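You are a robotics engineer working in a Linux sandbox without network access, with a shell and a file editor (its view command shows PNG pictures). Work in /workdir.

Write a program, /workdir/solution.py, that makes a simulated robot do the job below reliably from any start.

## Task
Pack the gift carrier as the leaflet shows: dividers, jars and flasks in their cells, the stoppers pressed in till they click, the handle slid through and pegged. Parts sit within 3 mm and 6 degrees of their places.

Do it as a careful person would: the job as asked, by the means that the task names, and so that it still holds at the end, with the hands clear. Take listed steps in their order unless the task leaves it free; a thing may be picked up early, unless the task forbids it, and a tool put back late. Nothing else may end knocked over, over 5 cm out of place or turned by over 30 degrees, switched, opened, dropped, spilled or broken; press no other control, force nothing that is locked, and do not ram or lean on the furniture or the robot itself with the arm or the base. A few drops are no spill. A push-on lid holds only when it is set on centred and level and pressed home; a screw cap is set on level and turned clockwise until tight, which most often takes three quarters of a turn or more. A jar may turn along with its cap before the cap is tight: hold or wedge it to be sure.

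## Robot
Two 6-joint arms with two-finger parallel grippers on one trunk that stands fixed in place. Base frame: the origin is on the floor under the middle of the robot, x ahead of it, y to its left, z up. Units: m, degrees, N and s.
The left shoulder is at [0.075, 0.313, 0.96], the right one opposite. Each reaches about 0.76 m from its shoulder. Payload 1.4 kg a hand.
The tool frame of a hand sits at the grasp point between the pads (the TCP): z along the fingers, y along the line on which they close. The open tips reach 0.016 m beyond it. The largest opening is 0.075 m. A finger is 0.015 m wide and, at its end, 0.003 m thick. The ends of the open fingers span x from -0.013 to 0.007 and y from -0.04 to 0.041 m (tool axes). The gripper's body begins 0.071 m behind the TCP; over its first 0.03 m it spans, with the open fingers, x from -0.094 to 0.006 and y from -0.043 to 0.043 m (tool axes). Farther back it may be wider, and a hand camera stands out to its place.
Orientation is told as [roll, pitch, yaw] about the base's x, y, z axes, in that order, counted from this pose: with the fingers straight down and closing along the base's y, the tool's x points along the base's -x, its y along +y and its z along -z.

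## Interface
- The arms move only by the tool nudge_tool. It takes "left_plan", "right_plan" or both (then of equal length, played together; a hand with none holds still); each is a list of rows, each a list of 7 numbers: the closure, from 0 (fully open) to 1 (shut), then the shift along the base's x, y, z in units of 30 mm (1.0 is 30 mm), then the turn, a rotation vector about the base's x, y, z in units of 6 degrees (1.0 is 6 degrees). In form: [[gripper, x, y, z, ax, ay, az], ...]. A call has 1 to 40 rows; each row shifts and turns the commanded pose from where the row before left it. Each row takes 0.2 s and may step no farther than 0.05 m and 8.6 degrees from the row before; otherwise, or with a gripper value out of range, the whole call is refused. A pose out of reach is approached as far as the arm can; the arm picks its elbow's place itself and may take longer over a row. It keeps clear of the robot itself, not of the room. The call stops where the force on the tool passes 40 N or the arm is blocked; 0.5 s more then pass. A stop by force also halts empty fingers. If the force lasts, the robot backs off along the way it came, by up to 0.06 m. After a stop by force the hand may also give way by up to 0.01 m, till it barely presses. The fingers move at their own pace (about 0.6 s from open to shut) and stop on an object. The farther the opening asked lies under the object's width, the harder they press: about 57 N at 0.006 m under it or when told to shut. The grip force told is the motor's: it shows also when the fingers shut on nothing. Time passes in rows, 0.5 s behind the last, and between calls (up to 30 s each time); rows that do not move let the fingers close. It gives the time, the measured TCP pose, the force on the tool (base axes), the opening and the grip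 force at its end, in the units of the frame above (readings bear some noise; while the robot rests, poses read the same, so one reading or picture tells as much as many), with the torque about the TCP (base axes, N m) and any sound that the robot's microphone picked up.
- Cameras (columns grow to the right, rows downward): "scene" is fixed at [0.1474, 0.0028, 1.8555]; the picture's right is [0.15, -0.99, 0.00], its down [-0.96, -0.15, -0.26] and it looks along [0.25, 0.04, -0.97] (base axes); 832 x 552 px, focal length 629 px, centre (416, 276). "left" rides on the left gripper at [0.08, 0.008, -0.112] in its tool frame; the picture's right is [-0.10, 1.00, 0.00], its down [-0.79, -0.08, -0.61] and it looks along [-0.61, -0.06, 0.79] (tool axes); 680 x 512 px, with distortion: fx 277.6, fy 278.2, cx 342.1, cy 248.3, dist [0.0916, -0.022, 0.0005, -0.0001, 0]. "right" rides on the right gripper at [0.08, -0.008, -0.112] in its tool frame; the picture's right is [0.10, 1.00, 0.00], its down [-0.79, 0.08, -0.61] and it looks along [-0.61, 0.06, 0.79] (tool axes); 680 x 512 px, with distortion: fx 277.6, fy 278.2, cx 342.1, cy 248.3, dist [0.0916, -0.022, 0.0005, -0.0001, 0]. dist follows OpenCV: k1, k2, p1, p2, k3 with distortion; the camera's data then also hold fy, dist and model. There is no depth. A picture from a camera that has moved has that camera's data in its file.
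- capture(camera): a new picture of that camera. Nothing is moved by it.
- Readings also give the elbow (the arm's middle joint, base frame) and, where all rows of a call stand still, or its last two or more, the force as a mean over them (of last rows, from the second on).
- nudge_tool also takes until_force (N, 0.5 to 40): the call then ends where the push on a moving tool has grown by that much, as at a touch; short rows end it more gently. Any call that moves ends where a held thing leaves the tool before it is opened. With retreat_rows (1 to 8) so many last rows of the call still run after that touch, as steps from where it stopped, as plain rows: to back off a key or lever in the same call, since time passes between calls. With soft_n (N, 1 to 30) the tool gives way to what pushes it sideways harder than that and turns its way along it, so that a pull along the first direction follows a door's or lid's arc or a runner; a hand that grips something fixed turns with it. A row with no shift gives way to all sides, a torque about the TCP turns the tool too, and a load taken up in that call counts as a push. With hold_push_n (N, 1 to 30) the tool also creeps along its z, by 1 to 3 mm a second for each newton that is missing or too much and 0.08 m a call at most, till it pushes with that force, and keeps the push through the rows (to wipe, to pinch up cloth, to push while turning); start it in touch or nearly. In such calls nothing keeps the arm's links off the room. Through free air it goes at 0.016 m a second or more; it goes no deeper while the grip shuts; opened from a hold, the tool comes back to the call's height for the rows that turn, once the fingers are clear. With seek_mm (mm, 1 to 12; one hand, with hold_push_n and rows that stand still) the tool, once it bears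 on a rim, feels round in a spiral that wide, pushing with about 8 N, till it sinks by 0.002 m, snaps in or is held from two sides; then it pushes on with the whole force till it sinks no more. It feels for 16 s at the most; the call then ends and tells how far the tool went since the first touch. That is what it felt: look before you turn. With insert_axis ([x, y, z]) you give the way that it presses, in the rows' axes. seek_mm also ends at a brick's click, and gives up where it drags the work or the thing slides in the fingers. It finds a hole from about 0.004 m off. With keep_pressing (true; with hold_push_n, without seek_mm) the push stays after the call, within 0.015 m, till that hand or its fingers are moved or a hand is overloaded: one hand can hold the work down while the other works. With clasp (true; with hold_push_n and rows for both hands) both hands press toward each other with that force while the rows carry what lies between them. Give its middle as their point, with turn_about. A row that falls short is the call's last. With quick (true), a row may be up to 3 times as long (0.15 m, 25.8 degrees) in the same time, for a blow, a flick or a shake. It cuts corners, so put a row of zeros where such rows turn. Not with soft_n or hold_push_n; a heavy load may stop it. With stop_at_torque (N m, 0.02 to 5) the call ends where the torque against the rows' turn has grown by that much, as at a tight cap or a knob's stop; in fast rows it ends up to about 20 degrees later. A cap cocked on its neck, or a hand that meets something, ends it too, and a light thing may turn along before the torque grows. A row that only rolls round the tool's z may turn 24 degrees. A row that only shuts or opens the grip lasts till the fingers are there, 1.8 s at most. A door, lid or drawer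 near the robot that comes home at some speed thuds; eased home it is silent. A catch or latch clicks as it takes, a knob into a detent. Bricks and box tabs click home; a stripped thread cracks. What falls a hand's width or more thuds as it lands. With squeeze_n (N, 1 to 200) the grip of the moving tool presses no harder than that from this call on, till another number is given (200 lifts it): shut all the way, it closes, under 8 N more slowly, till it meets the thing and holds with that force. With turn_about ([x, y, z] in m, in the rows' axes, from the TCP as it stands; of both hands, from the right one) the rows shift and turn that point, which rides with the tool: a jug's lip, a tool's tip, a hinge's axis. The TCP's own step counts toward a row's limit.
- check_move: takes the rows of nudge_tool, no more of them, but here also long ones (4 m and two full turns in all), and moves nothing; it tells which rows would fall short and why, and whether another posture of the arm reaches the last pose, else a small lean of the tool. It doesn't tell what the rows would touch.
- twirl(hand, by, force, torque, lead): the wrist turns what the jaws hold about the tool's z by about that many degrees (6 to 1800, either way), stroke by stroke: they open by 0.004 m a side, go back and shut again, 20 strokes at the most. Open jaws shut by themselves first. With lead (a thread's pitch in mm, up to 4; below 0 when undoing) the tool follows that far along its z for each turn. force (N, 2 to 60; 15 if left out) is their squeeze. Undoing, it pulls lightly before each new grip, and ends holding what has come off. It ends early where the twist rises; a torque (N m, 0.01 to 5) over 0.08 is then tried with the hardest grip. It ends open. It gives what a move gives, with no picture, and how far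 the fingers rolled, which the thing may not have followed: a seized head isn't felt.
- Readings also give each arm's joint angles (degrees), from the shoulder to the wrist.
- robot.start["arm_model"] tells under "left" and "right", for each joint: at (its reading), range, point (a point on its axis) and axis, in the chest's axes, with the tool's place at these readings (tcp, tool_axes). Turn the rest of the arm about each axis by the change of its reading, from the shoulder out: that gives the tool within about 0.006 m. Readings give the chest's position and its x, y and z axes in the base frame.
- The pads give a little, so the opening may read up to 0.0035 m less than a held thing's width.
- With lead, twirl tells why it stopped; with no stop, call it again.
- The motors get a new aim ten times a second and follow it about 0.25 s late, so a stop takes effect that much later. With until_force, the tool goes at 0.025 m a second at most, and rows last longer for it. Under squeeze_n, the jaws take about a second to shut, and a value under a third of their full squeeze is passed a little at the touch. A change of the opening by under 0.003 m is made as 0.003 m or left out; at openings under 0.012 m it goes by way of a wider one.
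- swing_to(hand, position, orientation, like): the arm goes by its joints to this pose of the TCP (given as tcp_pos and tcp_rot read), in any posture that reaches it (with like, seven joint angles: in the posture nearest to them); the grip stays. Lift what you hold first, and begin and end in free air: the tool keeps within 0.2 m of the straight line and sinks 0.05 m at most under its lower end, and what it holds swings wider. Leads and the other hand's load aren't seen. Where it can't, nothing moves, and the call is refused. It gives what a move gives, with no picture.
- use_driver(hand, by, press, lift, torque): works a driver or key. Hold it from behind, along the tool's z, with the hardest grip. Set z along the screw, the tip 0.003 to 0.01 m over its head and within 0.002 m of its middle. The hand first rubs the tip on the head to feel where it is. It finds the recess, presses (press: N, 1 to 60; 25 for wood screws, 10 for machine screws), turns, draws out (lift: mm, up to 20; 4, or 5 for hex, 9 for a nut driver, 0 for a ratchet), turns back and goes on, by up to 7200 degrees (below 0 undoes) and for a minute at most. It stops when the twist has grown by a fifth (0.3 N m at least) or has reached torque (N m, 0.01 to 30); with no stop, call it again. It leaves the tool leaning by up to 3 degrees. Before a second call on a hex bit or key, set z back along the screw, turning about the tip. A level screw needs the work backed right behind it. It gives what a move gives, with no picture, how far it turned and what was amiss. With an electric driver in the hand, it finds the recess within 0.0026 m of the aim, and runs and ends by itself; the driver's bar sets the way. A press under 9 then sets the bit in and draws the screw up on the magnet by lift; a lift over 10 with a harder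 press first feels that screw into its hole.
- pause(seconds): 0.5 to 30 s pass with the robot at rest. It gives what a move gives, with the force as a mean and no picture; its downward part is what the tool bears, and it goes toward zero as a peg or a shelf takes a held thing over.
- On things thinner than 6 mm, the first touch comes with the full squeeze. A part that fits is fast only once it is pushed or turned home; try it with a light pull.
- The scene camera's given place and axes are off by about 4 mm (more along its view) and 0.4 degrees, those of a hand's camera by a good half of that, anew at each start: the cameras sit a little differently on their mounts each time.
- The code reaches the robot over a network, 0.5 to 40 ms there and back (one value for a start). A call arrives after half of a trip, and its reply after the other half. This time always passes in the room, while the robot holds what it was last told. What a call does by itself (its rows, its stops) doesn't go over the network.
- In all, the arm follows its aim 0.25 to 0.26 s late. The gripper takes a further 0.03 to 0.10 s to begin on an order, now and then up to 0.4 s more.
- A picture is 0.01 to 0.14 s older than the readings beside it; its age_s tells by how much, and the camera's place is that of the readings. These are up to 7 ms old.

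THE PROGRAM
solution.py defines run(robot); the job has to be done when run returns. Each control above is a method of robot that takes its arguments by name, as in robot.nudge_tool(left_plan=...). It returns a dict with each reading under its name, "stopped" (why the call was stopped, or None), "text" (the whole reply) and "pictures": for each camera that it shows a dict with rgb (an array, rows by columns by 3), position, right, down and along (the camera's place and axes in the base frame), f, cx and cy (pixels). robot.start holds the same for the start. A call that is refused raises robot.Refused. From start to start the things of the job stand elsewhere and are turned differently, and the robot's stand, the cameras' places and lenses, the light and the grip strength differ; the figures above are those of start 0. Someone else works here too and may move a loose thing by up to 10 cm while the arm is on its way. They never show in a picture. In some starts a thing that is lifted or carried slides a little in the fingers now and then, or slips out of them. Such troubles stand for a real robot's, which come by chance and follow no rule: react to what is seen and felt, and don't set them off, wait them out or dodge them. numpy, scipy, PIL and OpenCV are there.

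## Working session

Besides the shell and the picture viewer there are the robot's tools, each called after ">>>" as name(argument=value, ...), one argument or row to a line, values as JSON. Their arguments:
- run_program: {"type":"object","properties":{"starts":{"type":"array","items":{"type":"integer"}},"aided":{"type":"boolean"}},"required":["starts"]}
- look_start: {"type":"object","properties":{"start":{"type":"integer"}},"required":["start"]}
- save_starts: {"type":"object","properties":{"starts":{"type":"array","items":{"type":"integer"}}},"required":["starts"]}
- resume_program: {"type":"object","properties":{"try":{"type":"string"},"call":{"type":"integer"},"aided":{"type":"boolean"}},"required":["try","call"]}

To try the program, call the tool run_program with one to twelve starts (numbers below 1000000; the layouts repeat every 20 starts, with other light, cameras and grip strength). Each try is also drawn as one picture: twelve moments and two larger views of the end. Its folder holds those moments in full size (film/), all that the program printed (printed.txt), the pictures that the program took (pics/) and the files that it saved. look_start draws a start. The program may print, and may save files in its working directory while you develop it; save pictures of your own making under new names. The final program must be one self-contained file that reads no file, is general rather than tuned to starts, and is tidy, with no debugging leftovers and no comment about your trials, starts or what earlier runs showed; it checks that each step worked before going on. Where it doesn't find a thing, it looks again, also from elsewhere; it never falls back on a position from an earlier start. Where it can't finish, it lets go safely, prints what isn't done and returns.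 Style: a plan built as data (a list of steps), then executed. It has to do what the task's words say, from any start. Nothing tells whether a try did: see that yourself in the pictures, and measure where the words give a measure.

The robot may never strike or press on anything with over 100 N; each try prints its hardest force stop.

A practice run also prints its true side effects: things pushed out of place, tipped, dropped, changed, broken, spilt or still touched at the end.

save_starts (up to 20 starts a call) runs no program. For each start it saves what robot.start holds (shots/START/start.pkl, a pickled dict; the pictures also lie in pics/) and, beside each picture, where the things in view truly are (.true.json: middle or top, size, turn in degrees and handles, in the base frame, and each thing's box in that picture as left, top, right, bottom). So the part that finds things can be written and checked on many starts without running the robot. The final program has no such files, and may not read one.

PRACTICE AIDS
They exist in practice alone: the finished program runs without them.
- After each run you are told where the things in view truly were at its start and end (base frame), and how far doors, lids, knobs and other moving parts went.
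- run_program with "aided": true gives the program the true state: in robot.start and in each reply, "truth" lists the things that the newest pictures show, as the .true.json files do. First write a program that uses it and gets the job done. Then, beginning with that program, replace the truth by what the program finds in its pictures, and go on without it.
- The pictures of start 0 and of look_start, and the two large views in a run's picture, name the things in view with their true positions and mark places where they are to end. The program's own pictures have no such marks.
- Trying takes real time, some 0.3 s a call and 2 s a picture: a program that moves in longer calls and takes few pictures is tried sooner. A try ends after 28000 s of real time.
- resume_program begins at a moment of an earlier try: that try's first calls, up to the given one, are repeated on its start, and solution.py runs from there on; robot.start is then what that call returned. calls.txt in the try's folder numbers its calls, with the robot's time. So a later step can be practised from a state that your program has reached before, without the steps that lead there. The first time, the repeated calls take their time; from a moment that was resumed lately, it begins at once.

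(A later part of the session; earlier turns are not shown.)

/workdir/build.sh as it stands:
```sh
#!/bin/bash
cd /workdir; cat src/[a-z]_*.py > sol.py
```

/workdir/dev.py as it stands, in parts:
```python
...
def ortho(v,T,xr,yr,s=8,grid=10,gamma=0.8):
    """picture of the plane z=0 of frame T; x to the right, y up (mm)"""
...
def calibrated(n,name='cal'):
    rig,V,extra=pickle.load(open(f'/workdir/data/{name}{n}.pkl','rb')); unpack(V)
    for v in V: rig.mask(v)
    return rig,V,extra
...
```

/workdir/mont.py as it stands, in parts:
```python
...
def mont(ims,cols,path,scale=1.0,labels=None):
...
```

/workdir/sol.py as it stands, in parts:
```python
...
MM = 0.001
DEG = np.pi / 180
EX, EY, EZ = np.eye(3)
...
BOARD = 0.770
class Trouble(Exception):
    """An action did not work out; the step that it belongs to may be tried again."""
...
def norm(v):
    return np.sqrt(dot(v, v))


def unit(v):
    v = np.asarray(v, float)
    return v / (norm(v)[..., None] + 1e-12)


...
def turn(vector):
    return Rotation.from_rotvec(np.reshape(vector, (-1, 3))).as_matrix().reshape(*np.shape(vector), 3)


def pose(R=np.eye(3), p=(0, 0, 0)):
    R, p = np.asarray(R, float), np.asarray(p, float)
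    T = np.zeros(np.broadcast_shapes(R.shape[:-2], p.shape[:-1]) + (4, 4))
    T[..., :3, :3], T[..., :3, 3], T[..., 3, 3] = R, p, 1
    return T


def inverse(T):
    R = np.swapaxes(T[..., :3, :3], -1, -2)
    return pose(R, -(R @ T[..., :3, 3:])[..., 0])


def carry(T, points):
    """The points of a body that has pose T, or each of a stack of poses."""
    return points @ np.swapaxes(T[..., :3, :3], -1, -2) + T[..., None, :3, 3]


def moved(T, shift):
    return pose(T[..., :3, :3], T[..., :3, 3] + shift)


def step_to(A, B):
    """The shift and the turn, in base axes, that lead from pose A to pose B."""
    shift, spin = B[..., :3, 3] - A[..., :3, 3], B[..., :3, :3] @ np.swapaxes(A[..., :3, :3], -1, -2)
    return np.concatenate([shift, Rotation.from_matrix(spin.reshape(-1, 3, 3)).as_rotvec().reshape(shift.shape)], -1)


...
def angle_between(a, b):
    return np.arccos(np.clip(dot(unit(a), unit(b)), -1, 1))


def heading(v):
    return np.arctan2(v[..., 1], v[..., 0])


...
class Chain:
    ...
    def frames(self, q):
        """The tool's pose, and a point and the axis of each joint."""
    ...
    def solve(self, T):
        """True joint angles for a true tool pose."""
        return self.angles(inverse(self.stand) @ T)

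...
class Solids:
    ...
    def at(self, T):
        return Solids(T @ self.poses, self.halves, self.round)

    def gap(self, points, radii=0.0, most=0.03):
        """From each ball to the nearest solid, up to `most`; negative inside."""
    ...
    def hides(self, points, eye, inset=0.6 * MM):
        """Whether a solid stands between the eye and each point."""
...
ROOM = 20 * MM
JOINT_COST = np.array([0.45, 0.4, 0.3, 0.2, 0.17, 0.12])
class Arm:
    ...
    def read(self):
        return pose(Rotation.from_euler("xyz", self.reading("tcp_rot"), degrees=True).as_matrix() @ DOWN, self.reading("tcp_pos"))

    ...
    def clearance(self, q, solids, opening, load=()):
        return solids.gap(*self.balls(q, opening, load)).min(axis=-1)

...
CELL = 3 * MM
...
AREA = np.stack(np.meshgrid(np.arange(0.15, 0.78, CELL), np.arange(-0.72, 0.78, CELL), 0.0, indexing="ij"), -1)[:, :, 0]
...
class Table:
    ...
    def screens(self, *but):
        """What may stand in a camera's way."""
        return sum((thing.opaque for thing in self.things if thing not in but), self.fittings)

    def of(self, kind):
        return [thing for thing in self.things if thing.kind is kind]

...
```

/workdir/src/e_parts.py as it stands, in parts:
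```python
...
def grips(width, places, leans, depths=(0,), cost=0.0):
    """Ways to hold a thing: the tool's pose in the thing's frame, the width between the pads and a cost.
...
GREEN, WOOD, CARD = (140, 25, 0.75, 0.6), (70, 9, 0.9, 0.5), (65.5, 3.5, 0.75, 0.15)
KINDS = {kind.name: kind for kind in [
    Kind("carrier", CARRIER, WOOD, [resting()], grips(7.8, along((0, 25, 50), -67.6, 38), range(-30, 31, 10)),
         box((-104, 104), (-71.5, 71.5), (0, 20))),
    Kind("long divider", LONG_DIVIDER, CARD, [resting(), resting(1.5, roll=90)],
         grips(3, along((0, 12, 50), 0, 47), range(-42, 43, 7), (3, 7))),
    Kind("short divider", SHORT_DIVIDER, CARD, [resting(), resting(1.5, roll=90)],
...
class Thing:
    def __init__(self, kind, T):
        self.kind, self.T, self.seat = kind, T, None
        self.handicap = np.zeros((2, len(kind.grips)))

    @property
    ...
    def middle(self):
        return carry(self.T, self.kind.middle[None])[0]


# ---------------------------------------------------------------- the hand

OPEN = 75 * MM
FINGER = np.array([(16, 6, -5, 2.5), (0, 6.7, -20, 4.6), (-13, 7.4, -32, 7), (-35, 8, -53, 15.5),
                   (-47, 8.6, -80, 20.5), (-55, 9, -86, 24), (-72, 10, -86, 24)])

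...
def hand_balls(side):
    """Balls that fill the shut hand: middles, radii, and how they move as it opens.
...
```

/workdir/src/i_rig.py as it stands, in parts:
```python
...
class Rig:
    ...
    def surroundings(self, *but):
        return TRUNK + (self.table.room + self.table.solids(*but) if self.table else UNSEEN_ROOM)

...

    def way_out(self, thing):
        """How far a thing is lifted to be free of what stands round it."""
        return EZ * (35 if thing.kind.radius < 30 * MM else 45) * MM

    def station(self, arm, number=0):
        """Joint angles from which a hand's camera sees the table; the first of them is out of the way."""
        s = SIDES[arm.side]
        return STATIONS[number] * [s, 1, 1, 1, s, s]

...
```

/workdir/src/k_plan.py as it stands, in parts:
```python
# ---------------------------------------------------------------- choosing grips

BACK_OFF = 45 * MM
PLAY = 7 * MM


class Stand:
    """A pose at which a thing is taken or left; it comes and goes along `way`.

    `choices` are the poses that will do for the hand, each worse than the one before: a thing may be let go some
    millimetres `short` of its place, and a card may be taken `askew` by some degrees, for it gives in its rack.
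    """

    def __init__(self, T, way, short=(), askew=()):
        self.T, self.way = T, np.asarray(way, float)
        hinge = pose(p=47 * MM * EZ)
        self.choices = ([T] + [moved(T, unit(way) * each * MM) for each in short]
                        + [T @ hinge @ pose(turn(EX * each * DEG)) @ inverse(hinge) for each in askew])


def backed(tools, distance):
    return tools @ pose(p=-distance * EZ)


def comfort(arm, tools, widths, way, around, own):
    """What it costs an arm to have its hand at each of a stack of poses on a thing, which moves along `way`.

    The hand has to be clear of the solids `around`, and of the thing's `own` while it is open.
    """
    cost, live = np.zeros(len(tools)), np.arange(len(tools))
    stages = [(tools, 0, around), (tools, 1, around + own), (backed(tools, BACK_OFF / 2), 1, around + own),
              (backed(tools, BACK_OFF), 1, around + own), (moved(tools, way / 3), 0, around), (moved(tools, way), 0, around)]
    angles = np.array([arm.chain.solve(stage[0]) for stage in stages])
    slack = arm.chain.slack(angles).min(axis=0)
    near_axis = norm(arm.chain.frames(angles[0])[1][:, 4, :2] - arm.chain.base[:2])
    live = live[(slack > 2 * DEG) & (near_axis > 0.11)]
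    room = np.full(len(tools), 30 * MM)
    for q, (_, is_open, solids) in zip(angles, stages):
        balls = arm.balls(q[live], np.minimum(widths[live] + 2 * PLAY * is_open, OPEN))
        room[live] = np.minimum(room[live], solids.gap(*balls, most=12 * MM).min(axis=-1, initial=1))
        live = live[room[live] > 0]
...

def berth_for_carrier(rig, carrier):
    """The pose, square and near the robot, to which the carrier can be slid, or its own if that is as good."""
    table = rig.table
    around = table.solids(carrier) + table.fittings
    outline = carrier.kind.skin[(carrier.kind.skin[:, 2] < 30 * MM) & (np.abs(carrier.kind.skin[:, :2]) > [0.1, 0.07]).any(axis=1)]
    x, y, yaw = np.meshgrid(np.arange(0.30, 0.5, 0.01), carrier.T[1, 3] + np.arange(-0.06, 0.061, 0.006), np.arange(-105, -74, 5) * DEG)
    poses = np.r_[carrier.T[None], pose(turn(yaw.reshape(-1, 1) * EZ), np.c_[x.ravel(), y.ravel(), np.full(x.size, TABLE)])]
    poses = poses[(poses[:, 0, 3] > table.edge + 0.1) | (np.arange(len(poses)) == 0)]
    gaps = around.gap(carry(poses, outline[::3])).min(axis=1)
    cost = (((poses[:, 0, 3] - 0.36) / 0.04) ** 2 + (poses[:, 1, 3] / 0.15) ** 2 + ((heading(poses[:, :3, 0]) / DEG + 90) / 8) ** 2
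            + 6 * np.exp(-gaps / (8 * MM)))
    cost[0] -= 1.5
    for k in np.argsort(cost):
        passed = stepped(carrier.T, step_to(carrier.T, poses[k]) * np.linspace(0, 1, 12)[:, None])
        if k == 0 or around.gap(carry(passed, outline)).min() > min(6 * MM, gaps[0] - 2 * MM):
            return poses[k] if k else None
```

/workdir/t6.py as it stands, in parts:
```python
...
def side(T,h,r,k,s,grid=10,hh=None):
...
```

```bash
cd /workdir && export OMP_NUM_THREADS=1; python - <<'EOF'
s=open('src/k_plan.py').read()
b=s.index('def berth_for_carrier(')
s='''# ---------------------------------------------------------------- choosing grips

BACK_OFF = 45 * MM


class Stand:
    """A pose at which a thing is taken or left; it comes and goes along `way`.

    `choices` are the poses that will do for the hand, with the play of the open fingers on each side and a cost.
    A thing may be let go some millimetres `short` of its place, and a card may be taken `askew` by some degrees,
    for it gives in its rack.
    """

    def __init__(self, T, way, plays=(4.5,), short=(), askew=()):
        self.T, self.way = T, np.asarray(way, float)
        hinge = pose(p=47 * MM * EZ)
        poses = ([T] + [moved(T, unit(way) * each * MM) for each in short]
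                 + [T @ hinge @ pose(turn(EX * each * DEG)) @ inverse(hinge) for each in askew])
        self.choices = [(each, play * MM, rank + 0.5 * tight) for rank, each in enumerate(poses) for tight, play in enumerate(plays)]


class Hold:
    """A way to have the hand on a thing at a stand: the thing's pose, the fingers' play and what it costs."""

    def __init__(self, T, play, cost):
        self.T, self.play, self.cost = T, play, cost


def backed(tools, distance):
    return tools @ pose(p=-distance * EZ)


def comfort(arm, tools, widths, play, way, around, own, daring):
    """What it costs an arm to have its hand at each of a stack of poses on a thing, which moves along `way`.

    The hand has to be clear of the solids `around`, less `daring`, and of the thing's `own` while it is open.
    """
    stages = [(tools, 0, around), (tools, play, around + own), (backed(tools, BACK_OFF / 2), play, around + own),
              (backed(tools, BACK_OFF), play, around + own), (moved(tools, way / 3), 0, around), (moved(tools, way), 0, around)]
    angles = np.array([arm.chain.solve(stage[0]) for stage in stages])
    slack = arm.chain.slack(angles).min(axis=0)
    off_axis = norm(arm.chain.frames(angles[0])[1][:, 4, :2] - arm.chain.base[:2])
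    live = np.flatnonzero((slack > 2 * DEG) & (off_axis > 0.11))
    room, cost = np.full(len(tools), np.inf), np.full(len(tools), np.inf)
    for q, (_, spare, solids) in zip(angles, stages):
        if len(live):
            balls = arm.balls(q[live], np.minimum(widths[live] + 2 * spare, OPEN))
            room[live] = np.minimum(room[live], solids.gap(*balls, most=10 * MM).min(axis=-1))
            live = live[room[live] > -daring]
    cost[live] = (3 * np.exp(-room[live] / (2 * MM)) + 2 * np.exp(-slack[live] / (6 * DEG))
                  + 0.8 * angle_between(tools[live, :3, 2], -EZ) ** 2 + 0.3 * (angles[0, live, 4:] ** 2) @ [1, 0.3])
    return cost


def holds(rig, arm, thing, stand, grips, widths, daring=0.0):
    """For each grip: the best way for an arm to have it on a thing at a stand."""
    kind, around = thing.kind, rig.surroundings(thing)
    best = [Hold(stand.T, 0, np.inf)] * len(grips)
    for T, play, price in stand.choices:
        tools = T @ kind.twins @ grips[:, None]
        costs = np.full(tools.shape[:2], np.inf)
        worth_it = (tools[..., 2, 2] < 0) & np.array([[hold.cost > price + 1.5] for hold in best])
        if worth_it.any():
            costs[worth_it] = price + comfort(arm, tools[worth_it], widths[np.nonzero(worth_it)[0]], play,
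                                              stand.way + stand.T[:3, 3] - T[:3, 3], around, kind.shape.solids.at(T), daring)
        best = [Hold(T @ kind.twins[row.argmin()], play, row.min()) if row.min() < hold.cost else hold for hold, row in zip(best, costs)]
    return best


def free_spots(rig, thing, count):
    """Places on the table or a board, well apart, with room for a thing and a hand, and the room of each."""
    table, size = rig.table, thing.kind.radius
    solids = table.solids(thing) + table.fittings
    level = cv2.morphologyEx(np.uint8(table.ground < BOARD), cv2.MORPH_GRADIENT, np.ones((3, 3))) == 0
    room, headroom = (
        cv2.distanceTransform(np.uint8(mask & (solids.gap(AREA + (table.ground + height)[..., None] * EZ, most=6 * MM) > 3 * MM)),
                              cv2.DIST_L2, 5) * CELL for mask, height in ((table.open & level, 6 * MM), (table.open, 36 * MM)))
    reach = np.array([np.abs(norm(AREA[..., :2] - arm.chain.base[:2]) - 0.37) for arm in rig.arms.values()])
    worth = np.where(room > min(size, 30 * MM) + 6 * MM, np.minimum(room, size + 15 * MM) + 0.7 * np.minimum(headroom, 0.11), -9)
    for number in range(count):
        cell = np.unravel_index(np.argmax(worth - 0.3 * [*reach, *[reach.max(axis=0)] * 2][number % 4]), worth.shape)
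        if worth[cell] > 0:
            yield AREA[cell] + table.ground[cell] * EZ, room[cell]
        worth[norm(AREA - AREA[cell]) < size + 40 * MM] = -9


def stopovers(rig, thing):
    """Stands at which a thing can be put down to be taken anew, each with a cost."""
    kind = thing.kind
    for place, room in free_spots(rig, thing, 8):
        for rest in kind.stopovers:
            upright = kind.round and rest[2, 2] > 0.9
            for yaw in [0] if upright else np.arange(0, 360 if kind.round else 180, 30) * DEG:
                T = pose(turn(yaw * EZ), place) @ moved(rest, -carry(rest, kind.middle[None])[0] * [1, 1, 0])
                if upright or room > kind.radius + 4 * MM:
                    yield Stand(T, 35 * MM * EZ), 2 + 4 * (kind.filled and not upright) + 2 * np.exp(-room / (40 * MM))


def first_leg(rig, thing, goal):
    """The arm, the grip, the hold and the next stand on the cheapest way to bring a thing to its goal."""
    kind, arms = thing.kind, list(rig.arms.values())
    askew = np.array([5, 10, 15]) * np.sign(thing.T[0, 1]) if kind.tint is CARD and thing.T[2, 2] > 0.9 else ()
    here = Stand(thing.T, thing.way_out, (7.5, 3.5), askew=askew)
    for daring in (0, 3 * MM):
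        stands, tolls, found = [here, goal], [0, 0], []
        for more in ([], stopovers(rig, thing)):
            for stand, toll in more:
                stands.append(stand)
                tolls.append(toll)
            found += [[holds(rig, arm, thing, stand, kind.grips, kind.widths, daring) for arm in arms] for stand in stands[len(found):]]
            costs = np.array([[[hold.cost for hold in row] for row in rows] for rows in found])
            costs[0] += thing.handicap
            legs = np.array([(costs + cost + kind.costs).min(axis=(1, 2)) + toll + 0.1 for cost, toll in zip(costs, tolls)])
            total, before = dijkstra(legs, indices=1, return_predecessors=True)
            if total[0] < 8 or not np.isfinite(costs[0]).any():
                break
        if before[0] >= 0:
            arm, grip = np.unravel_index((costs[0] + costs[before[0]] + kind.costs).argmin(), costs.shape[1:])
            return arms[arm], grip, found[0][arm][grip], stands[before[0]]
    raise Trouble(f"no way to handle the {kind.name}")


def vantage(rig, arm, points, across, solids, screens):
    """Joint angles from which a hand's camera sees the points well, looking along the axis `across` if it can."""
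    count, draw, centre = 20000, rig.draw, points.mean(axis=0)
    bearing, rise, roll, pitch = draw.uniform([-180, 8, -180, -28], [180, 70, 180, 4], (count, 4)).T[..., None] * DEG
    distance = draw.uniform(0.15, 0.36, (count, 1))
    along_ray = turn(bearing * EZ) @ turn((np.pi / 2 + rise) * EY) @ turn(roll * EZ)
    cameras = pose(along_ray @ turn(pitch * EX), centre - distance * along_ray[..., 2])
    q = arm.chain.solve(cameras @ inverse(arm.chain.mount))
    worth = (0.25 + np.abs(along_ray[..., 2] @ across) ** 2) / distance[:, 0] - 0.5 * norm(np.nan_to_num(q - arm.q) * JOINT_COST)
    live = np.flatnonzero((arm.chain.slack(q) > 5 * DEG) & (norm(arm.chain.frames(q)[1][:, 4, :2] - arm.chain.base[:2]) > 0.12))
    live = live[np.argsort(-worth[live])][:900]
    live = live[arm.clearance(q[live], solids, OPEN) > ROOM][:60]
    if not len(live):
        raise Trouble(f"the {arm.side} camera cannot get a view")
    return q[max(live, key=lambda k: worth[k] * (1 - screens.hides(points, cameras[k, :3, 3]).mean()) ** 2)]


'''+s[b:]
open('src/k_plan.py','w').write(s)
s=open('src/e_parts.py').read()
s=s.replace("        self.handicap = np.zeros((2, len(kind.grips)))\n","        self.handicap, self.way_out = np.zeros((2, len(kind.grips))), 40 * MM * EZ\n")
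s=s.replace('''        return carry(self.T, self.kind.middle[None])[0]
''','''        return carry(self.T, self.kind.middle[None])[0]

    def twin_near(self, T):
        """Of the poses in which the thing looks the same as now, the one nearest to T."""
        if self.kind.round:
            return self.T @ pose(turn(EZ * heading(self.T[:3, :3].T @ T[:3, 0])))
        return min(self.T @ self.kind.twins, key=lambda twin: norm(step_to(twin, T)[3:]))
''')
open('src/e_parts.py','w').write(s)
s=open('src/i_rig.py').read()
a=s.index('    def way_out('); b=s.index('    def station(')
s=s[:a]+s[b:]
open('src/i_rig.py','w').write(s)
EOF
./build.sh; cat > t25.py <<'EOF'
from dev import *
import sys
def P(x,y,z,yaw=0): return pose(turn(EZ*yaw*DEG),np.array([x,y,z])*MM)
STEPS=[('long divider',P(0,0,5),(0,0,180),(15,28))]+[('short divider',P(x,0,5,90),(0,0,68),(12,)) for x in(-32.5,32.5)]+[('flask',P(x,32.5,5),(0,0,68),()) for x in(65,0,-65)]+[('stopper',P(x,32.5,107),(0,0,25),(5,)) for x in(65,0,-65)]
STEPS+=[(k,P(x,-32.5,5),(0,0,68),()) for k,x in(('apricot jar',65),('plum butter jar',0),('ajvar jar',-65))]+[('handle',P(0,0,141),(250,0,0),())]+[('peg',P(x,0,134.3),(0,0,36),(7,13)) for x in(-116,116)]
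def load(n):
    rig=pickle.load(open(f'data/tab{n}.pkl','rb')); tb=rig.table; tb.edge=tb.room.poses[0,0,3]-tb.room.halves[0,0]
    tb.things=[Thing(KINDS[t.kind.name],t.T) for t in tb.things]
    for a in rig.arms.values(): a.hand=hand_balls(a.side)
    return rig,tb
def tilt(T): return angle_between(T[:3,2],-EZ)/DEG
if __name__=='__main__':
  for n in map(int,sys.argv[1:]):
    rig,tb=load(n); car=tb.of(KINDS['carrier'])[0]; t0=time.time(); B=berth_for_carrier(rig,car); out=[]
    if B is not None: car.T=B
    for name,seat,way,short in STEPS:
        goal=Stand(car.T@seat,car.T[:3,:3]@np.array(way)*MM,short=short)
        th=min((t for t in tb.of(KINDS[name]) if t.seat is None),key=lambda t:norm(t.T[:3,3]-car.T[:3,3])); s=name[:2]; worst=0
        try:
            for k in range(4):
                a,g,h,st=first_leg(rig,th,goal); G=th.kind.grips[g]; h2=min((holds(rig,a,th,st,G[None],th.kind.widths[g:g+1],d)[0] for d in(0,.003)),key=lambda h:h.cost)
                s+=('>' if k else '')+a.side[0].upper()+'%.0f(%.0f)/%.0f(%.0f)'%(tilt(h.T@G),h.cost,tilt(h2.T@G),h2.cost); th.T=st.T; worst=max(worst,h.cost,h2.cost,9*k)
                if st is goal: break
        except Trouble: s+='!!!'; worst=9
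        th.T=goal.T; th.seat=seat
        if worst>2.5: out.append(s)
    print(n,'%.0fs'%(time.time()-t0),*out,flush=True)
EOF
(python t25.py 0 1 2 3 4 5 6 7 8 9 > a.txt 2>&1 &  python t25.py 10 11 12 13 14 15 16 17 18 19 > b.txt 2>&1; wait); cat a.txt b.txt
```

```text
0 7s lo!!! peR37(9)/63(3) peR14(1)/77(3)
1 12s loR23(4)/21(4) stL12(2)/78(2)>L18(1)/77(3) peR18(2)/15(1)>R13(1)/77(3)
2 11s flL14(1)/18(1)>L42(1)/49(2) stL5(0)/27(1)>L34(1)/56(2) peR5(1)/84(5) peR28(1)/63(3)
3 2s peR29(2)/63(3) peR33(1)/56(3)
4 6s peR17(4)/84(6) peR29(1)/63(3)
5 2s loR17(3)/14(2) peR12(1)/77(4) peR15(2)/84(4)
6 14s flL18(0)/14(1)>L30(1)/63(2) stL49(3)/25(1)>L35(1)/77(3) plL2(0)/1(1)>L36(1)/56(1) peR19(1)/70(4) peR34(3)/63(3)
7 5s plL3(0)/1(1)>L27(0)/63(1) peR14(2)/77(4) peR20(1)/70(3)
8 2s loR15(2)/14(3) peR24(1)/70(4) peR34(2)/56(3)
9 5s loR15(2)/14(3) plL16(1)/77(3)>L7(0)/7(0) peR13(1)/77(4) peR21(1)/70(3)
10 14s stL23(5)/13(0)>L41(1)/49(2) peR35(11)/8(1)>L34(1)/56(3) peR28(1)/63(3)
11 2s peR23(1)/70(3)
12 8s loR21(1)/21(4) stL41(3)/30(1)>L33(1)/77(3) peR30(2)/63(3)
13 2s loL42(2)/42(1)>L7(0)/7(2) peR33(1)/56(3)
14 2s loR17(2)/14(3) pe!!! peR28(1)/63(3)
15 7s flL15(0)/18(1)>R35(1)/56(1) plL17(1)/77(2)>L14(0)/14(0) pe!!! peR36(2)/56(3)
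16 2s loR14(1)/14(3) peR23(1)/70(4) peR21(1)/70(3)
17 2s lo!!! peR33(1)/56(3) peR4(1)/84(3)
18 2s loR21(1)/21(4) peR37(1)/56(3)
19 7s peR26(5)/84(5) peR28(1)/63(3)
```

```bash
cd /workdir && export OMP_NUM_THREADS=1; cat > t27.py <<'EOF'
from t25 import *
ims=[]
for n in (0,1,4,10,14,15,19):
    rig,tb=load(n); _,V,X=calibrated(n)
    for th in tb.of(KINDS['peg']):
        L=inverse(tb.boards[1])@th.T; print(n,L[:3,3]*1000,L[:3,2])
    im=ortho(V[-1],tb.boards[1]@pose(p=[0,0,.007]),(-160,160),(-160,20),s=1.2,grid=1000); ims.append(im)
mont(ims,3,'v/m.png',labels=[0,1,4,10,14,15,19])
EOF
python t27.py
```

```text
0 [ -79.77 -118.72    8.14] [ 0.98 -0.22 -0.03]
0 [  85.23 -106.66    7.59] [ 0.99  0.13 -0.02]
1 [-34.39 -99.8    2.1 ] [-0.02 -0.01  1.  ]
1 [ 34.82 -77.06   7.5 ] [ 0.97  0.25 -0.02]
4 [187.14 -42.42  -1.92] [ 0.05 -1.   -0.04]
4 [ 66.07 -70.57   9.45] [-1.   -0.02 -0.09]
10 [131.07 -79.98   7.62] [-0.95 -0.31 -0.03]
10 [  9.72 -70.02   8.72] [-0.99 -0.16 -0.06]
14 [119.88 -60.72   7.66] [-0.59 -0.81 -0.02]
14 [  1.89 -74.96   7.22] [-1.   -0.05 -0.02]
15 [122.8  -94.68   7.98] [-0.74 -0.67 -0.03]
15 [-49.85 -70.64   6.85] [ 0.98 -0.17  0.01]
19 [117.58  89.69   6.65] [-0.82 -0.57 -0.01]
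19 [ 81.02 -97.57   8.25] [-0.39  0.92 -0.05]
```

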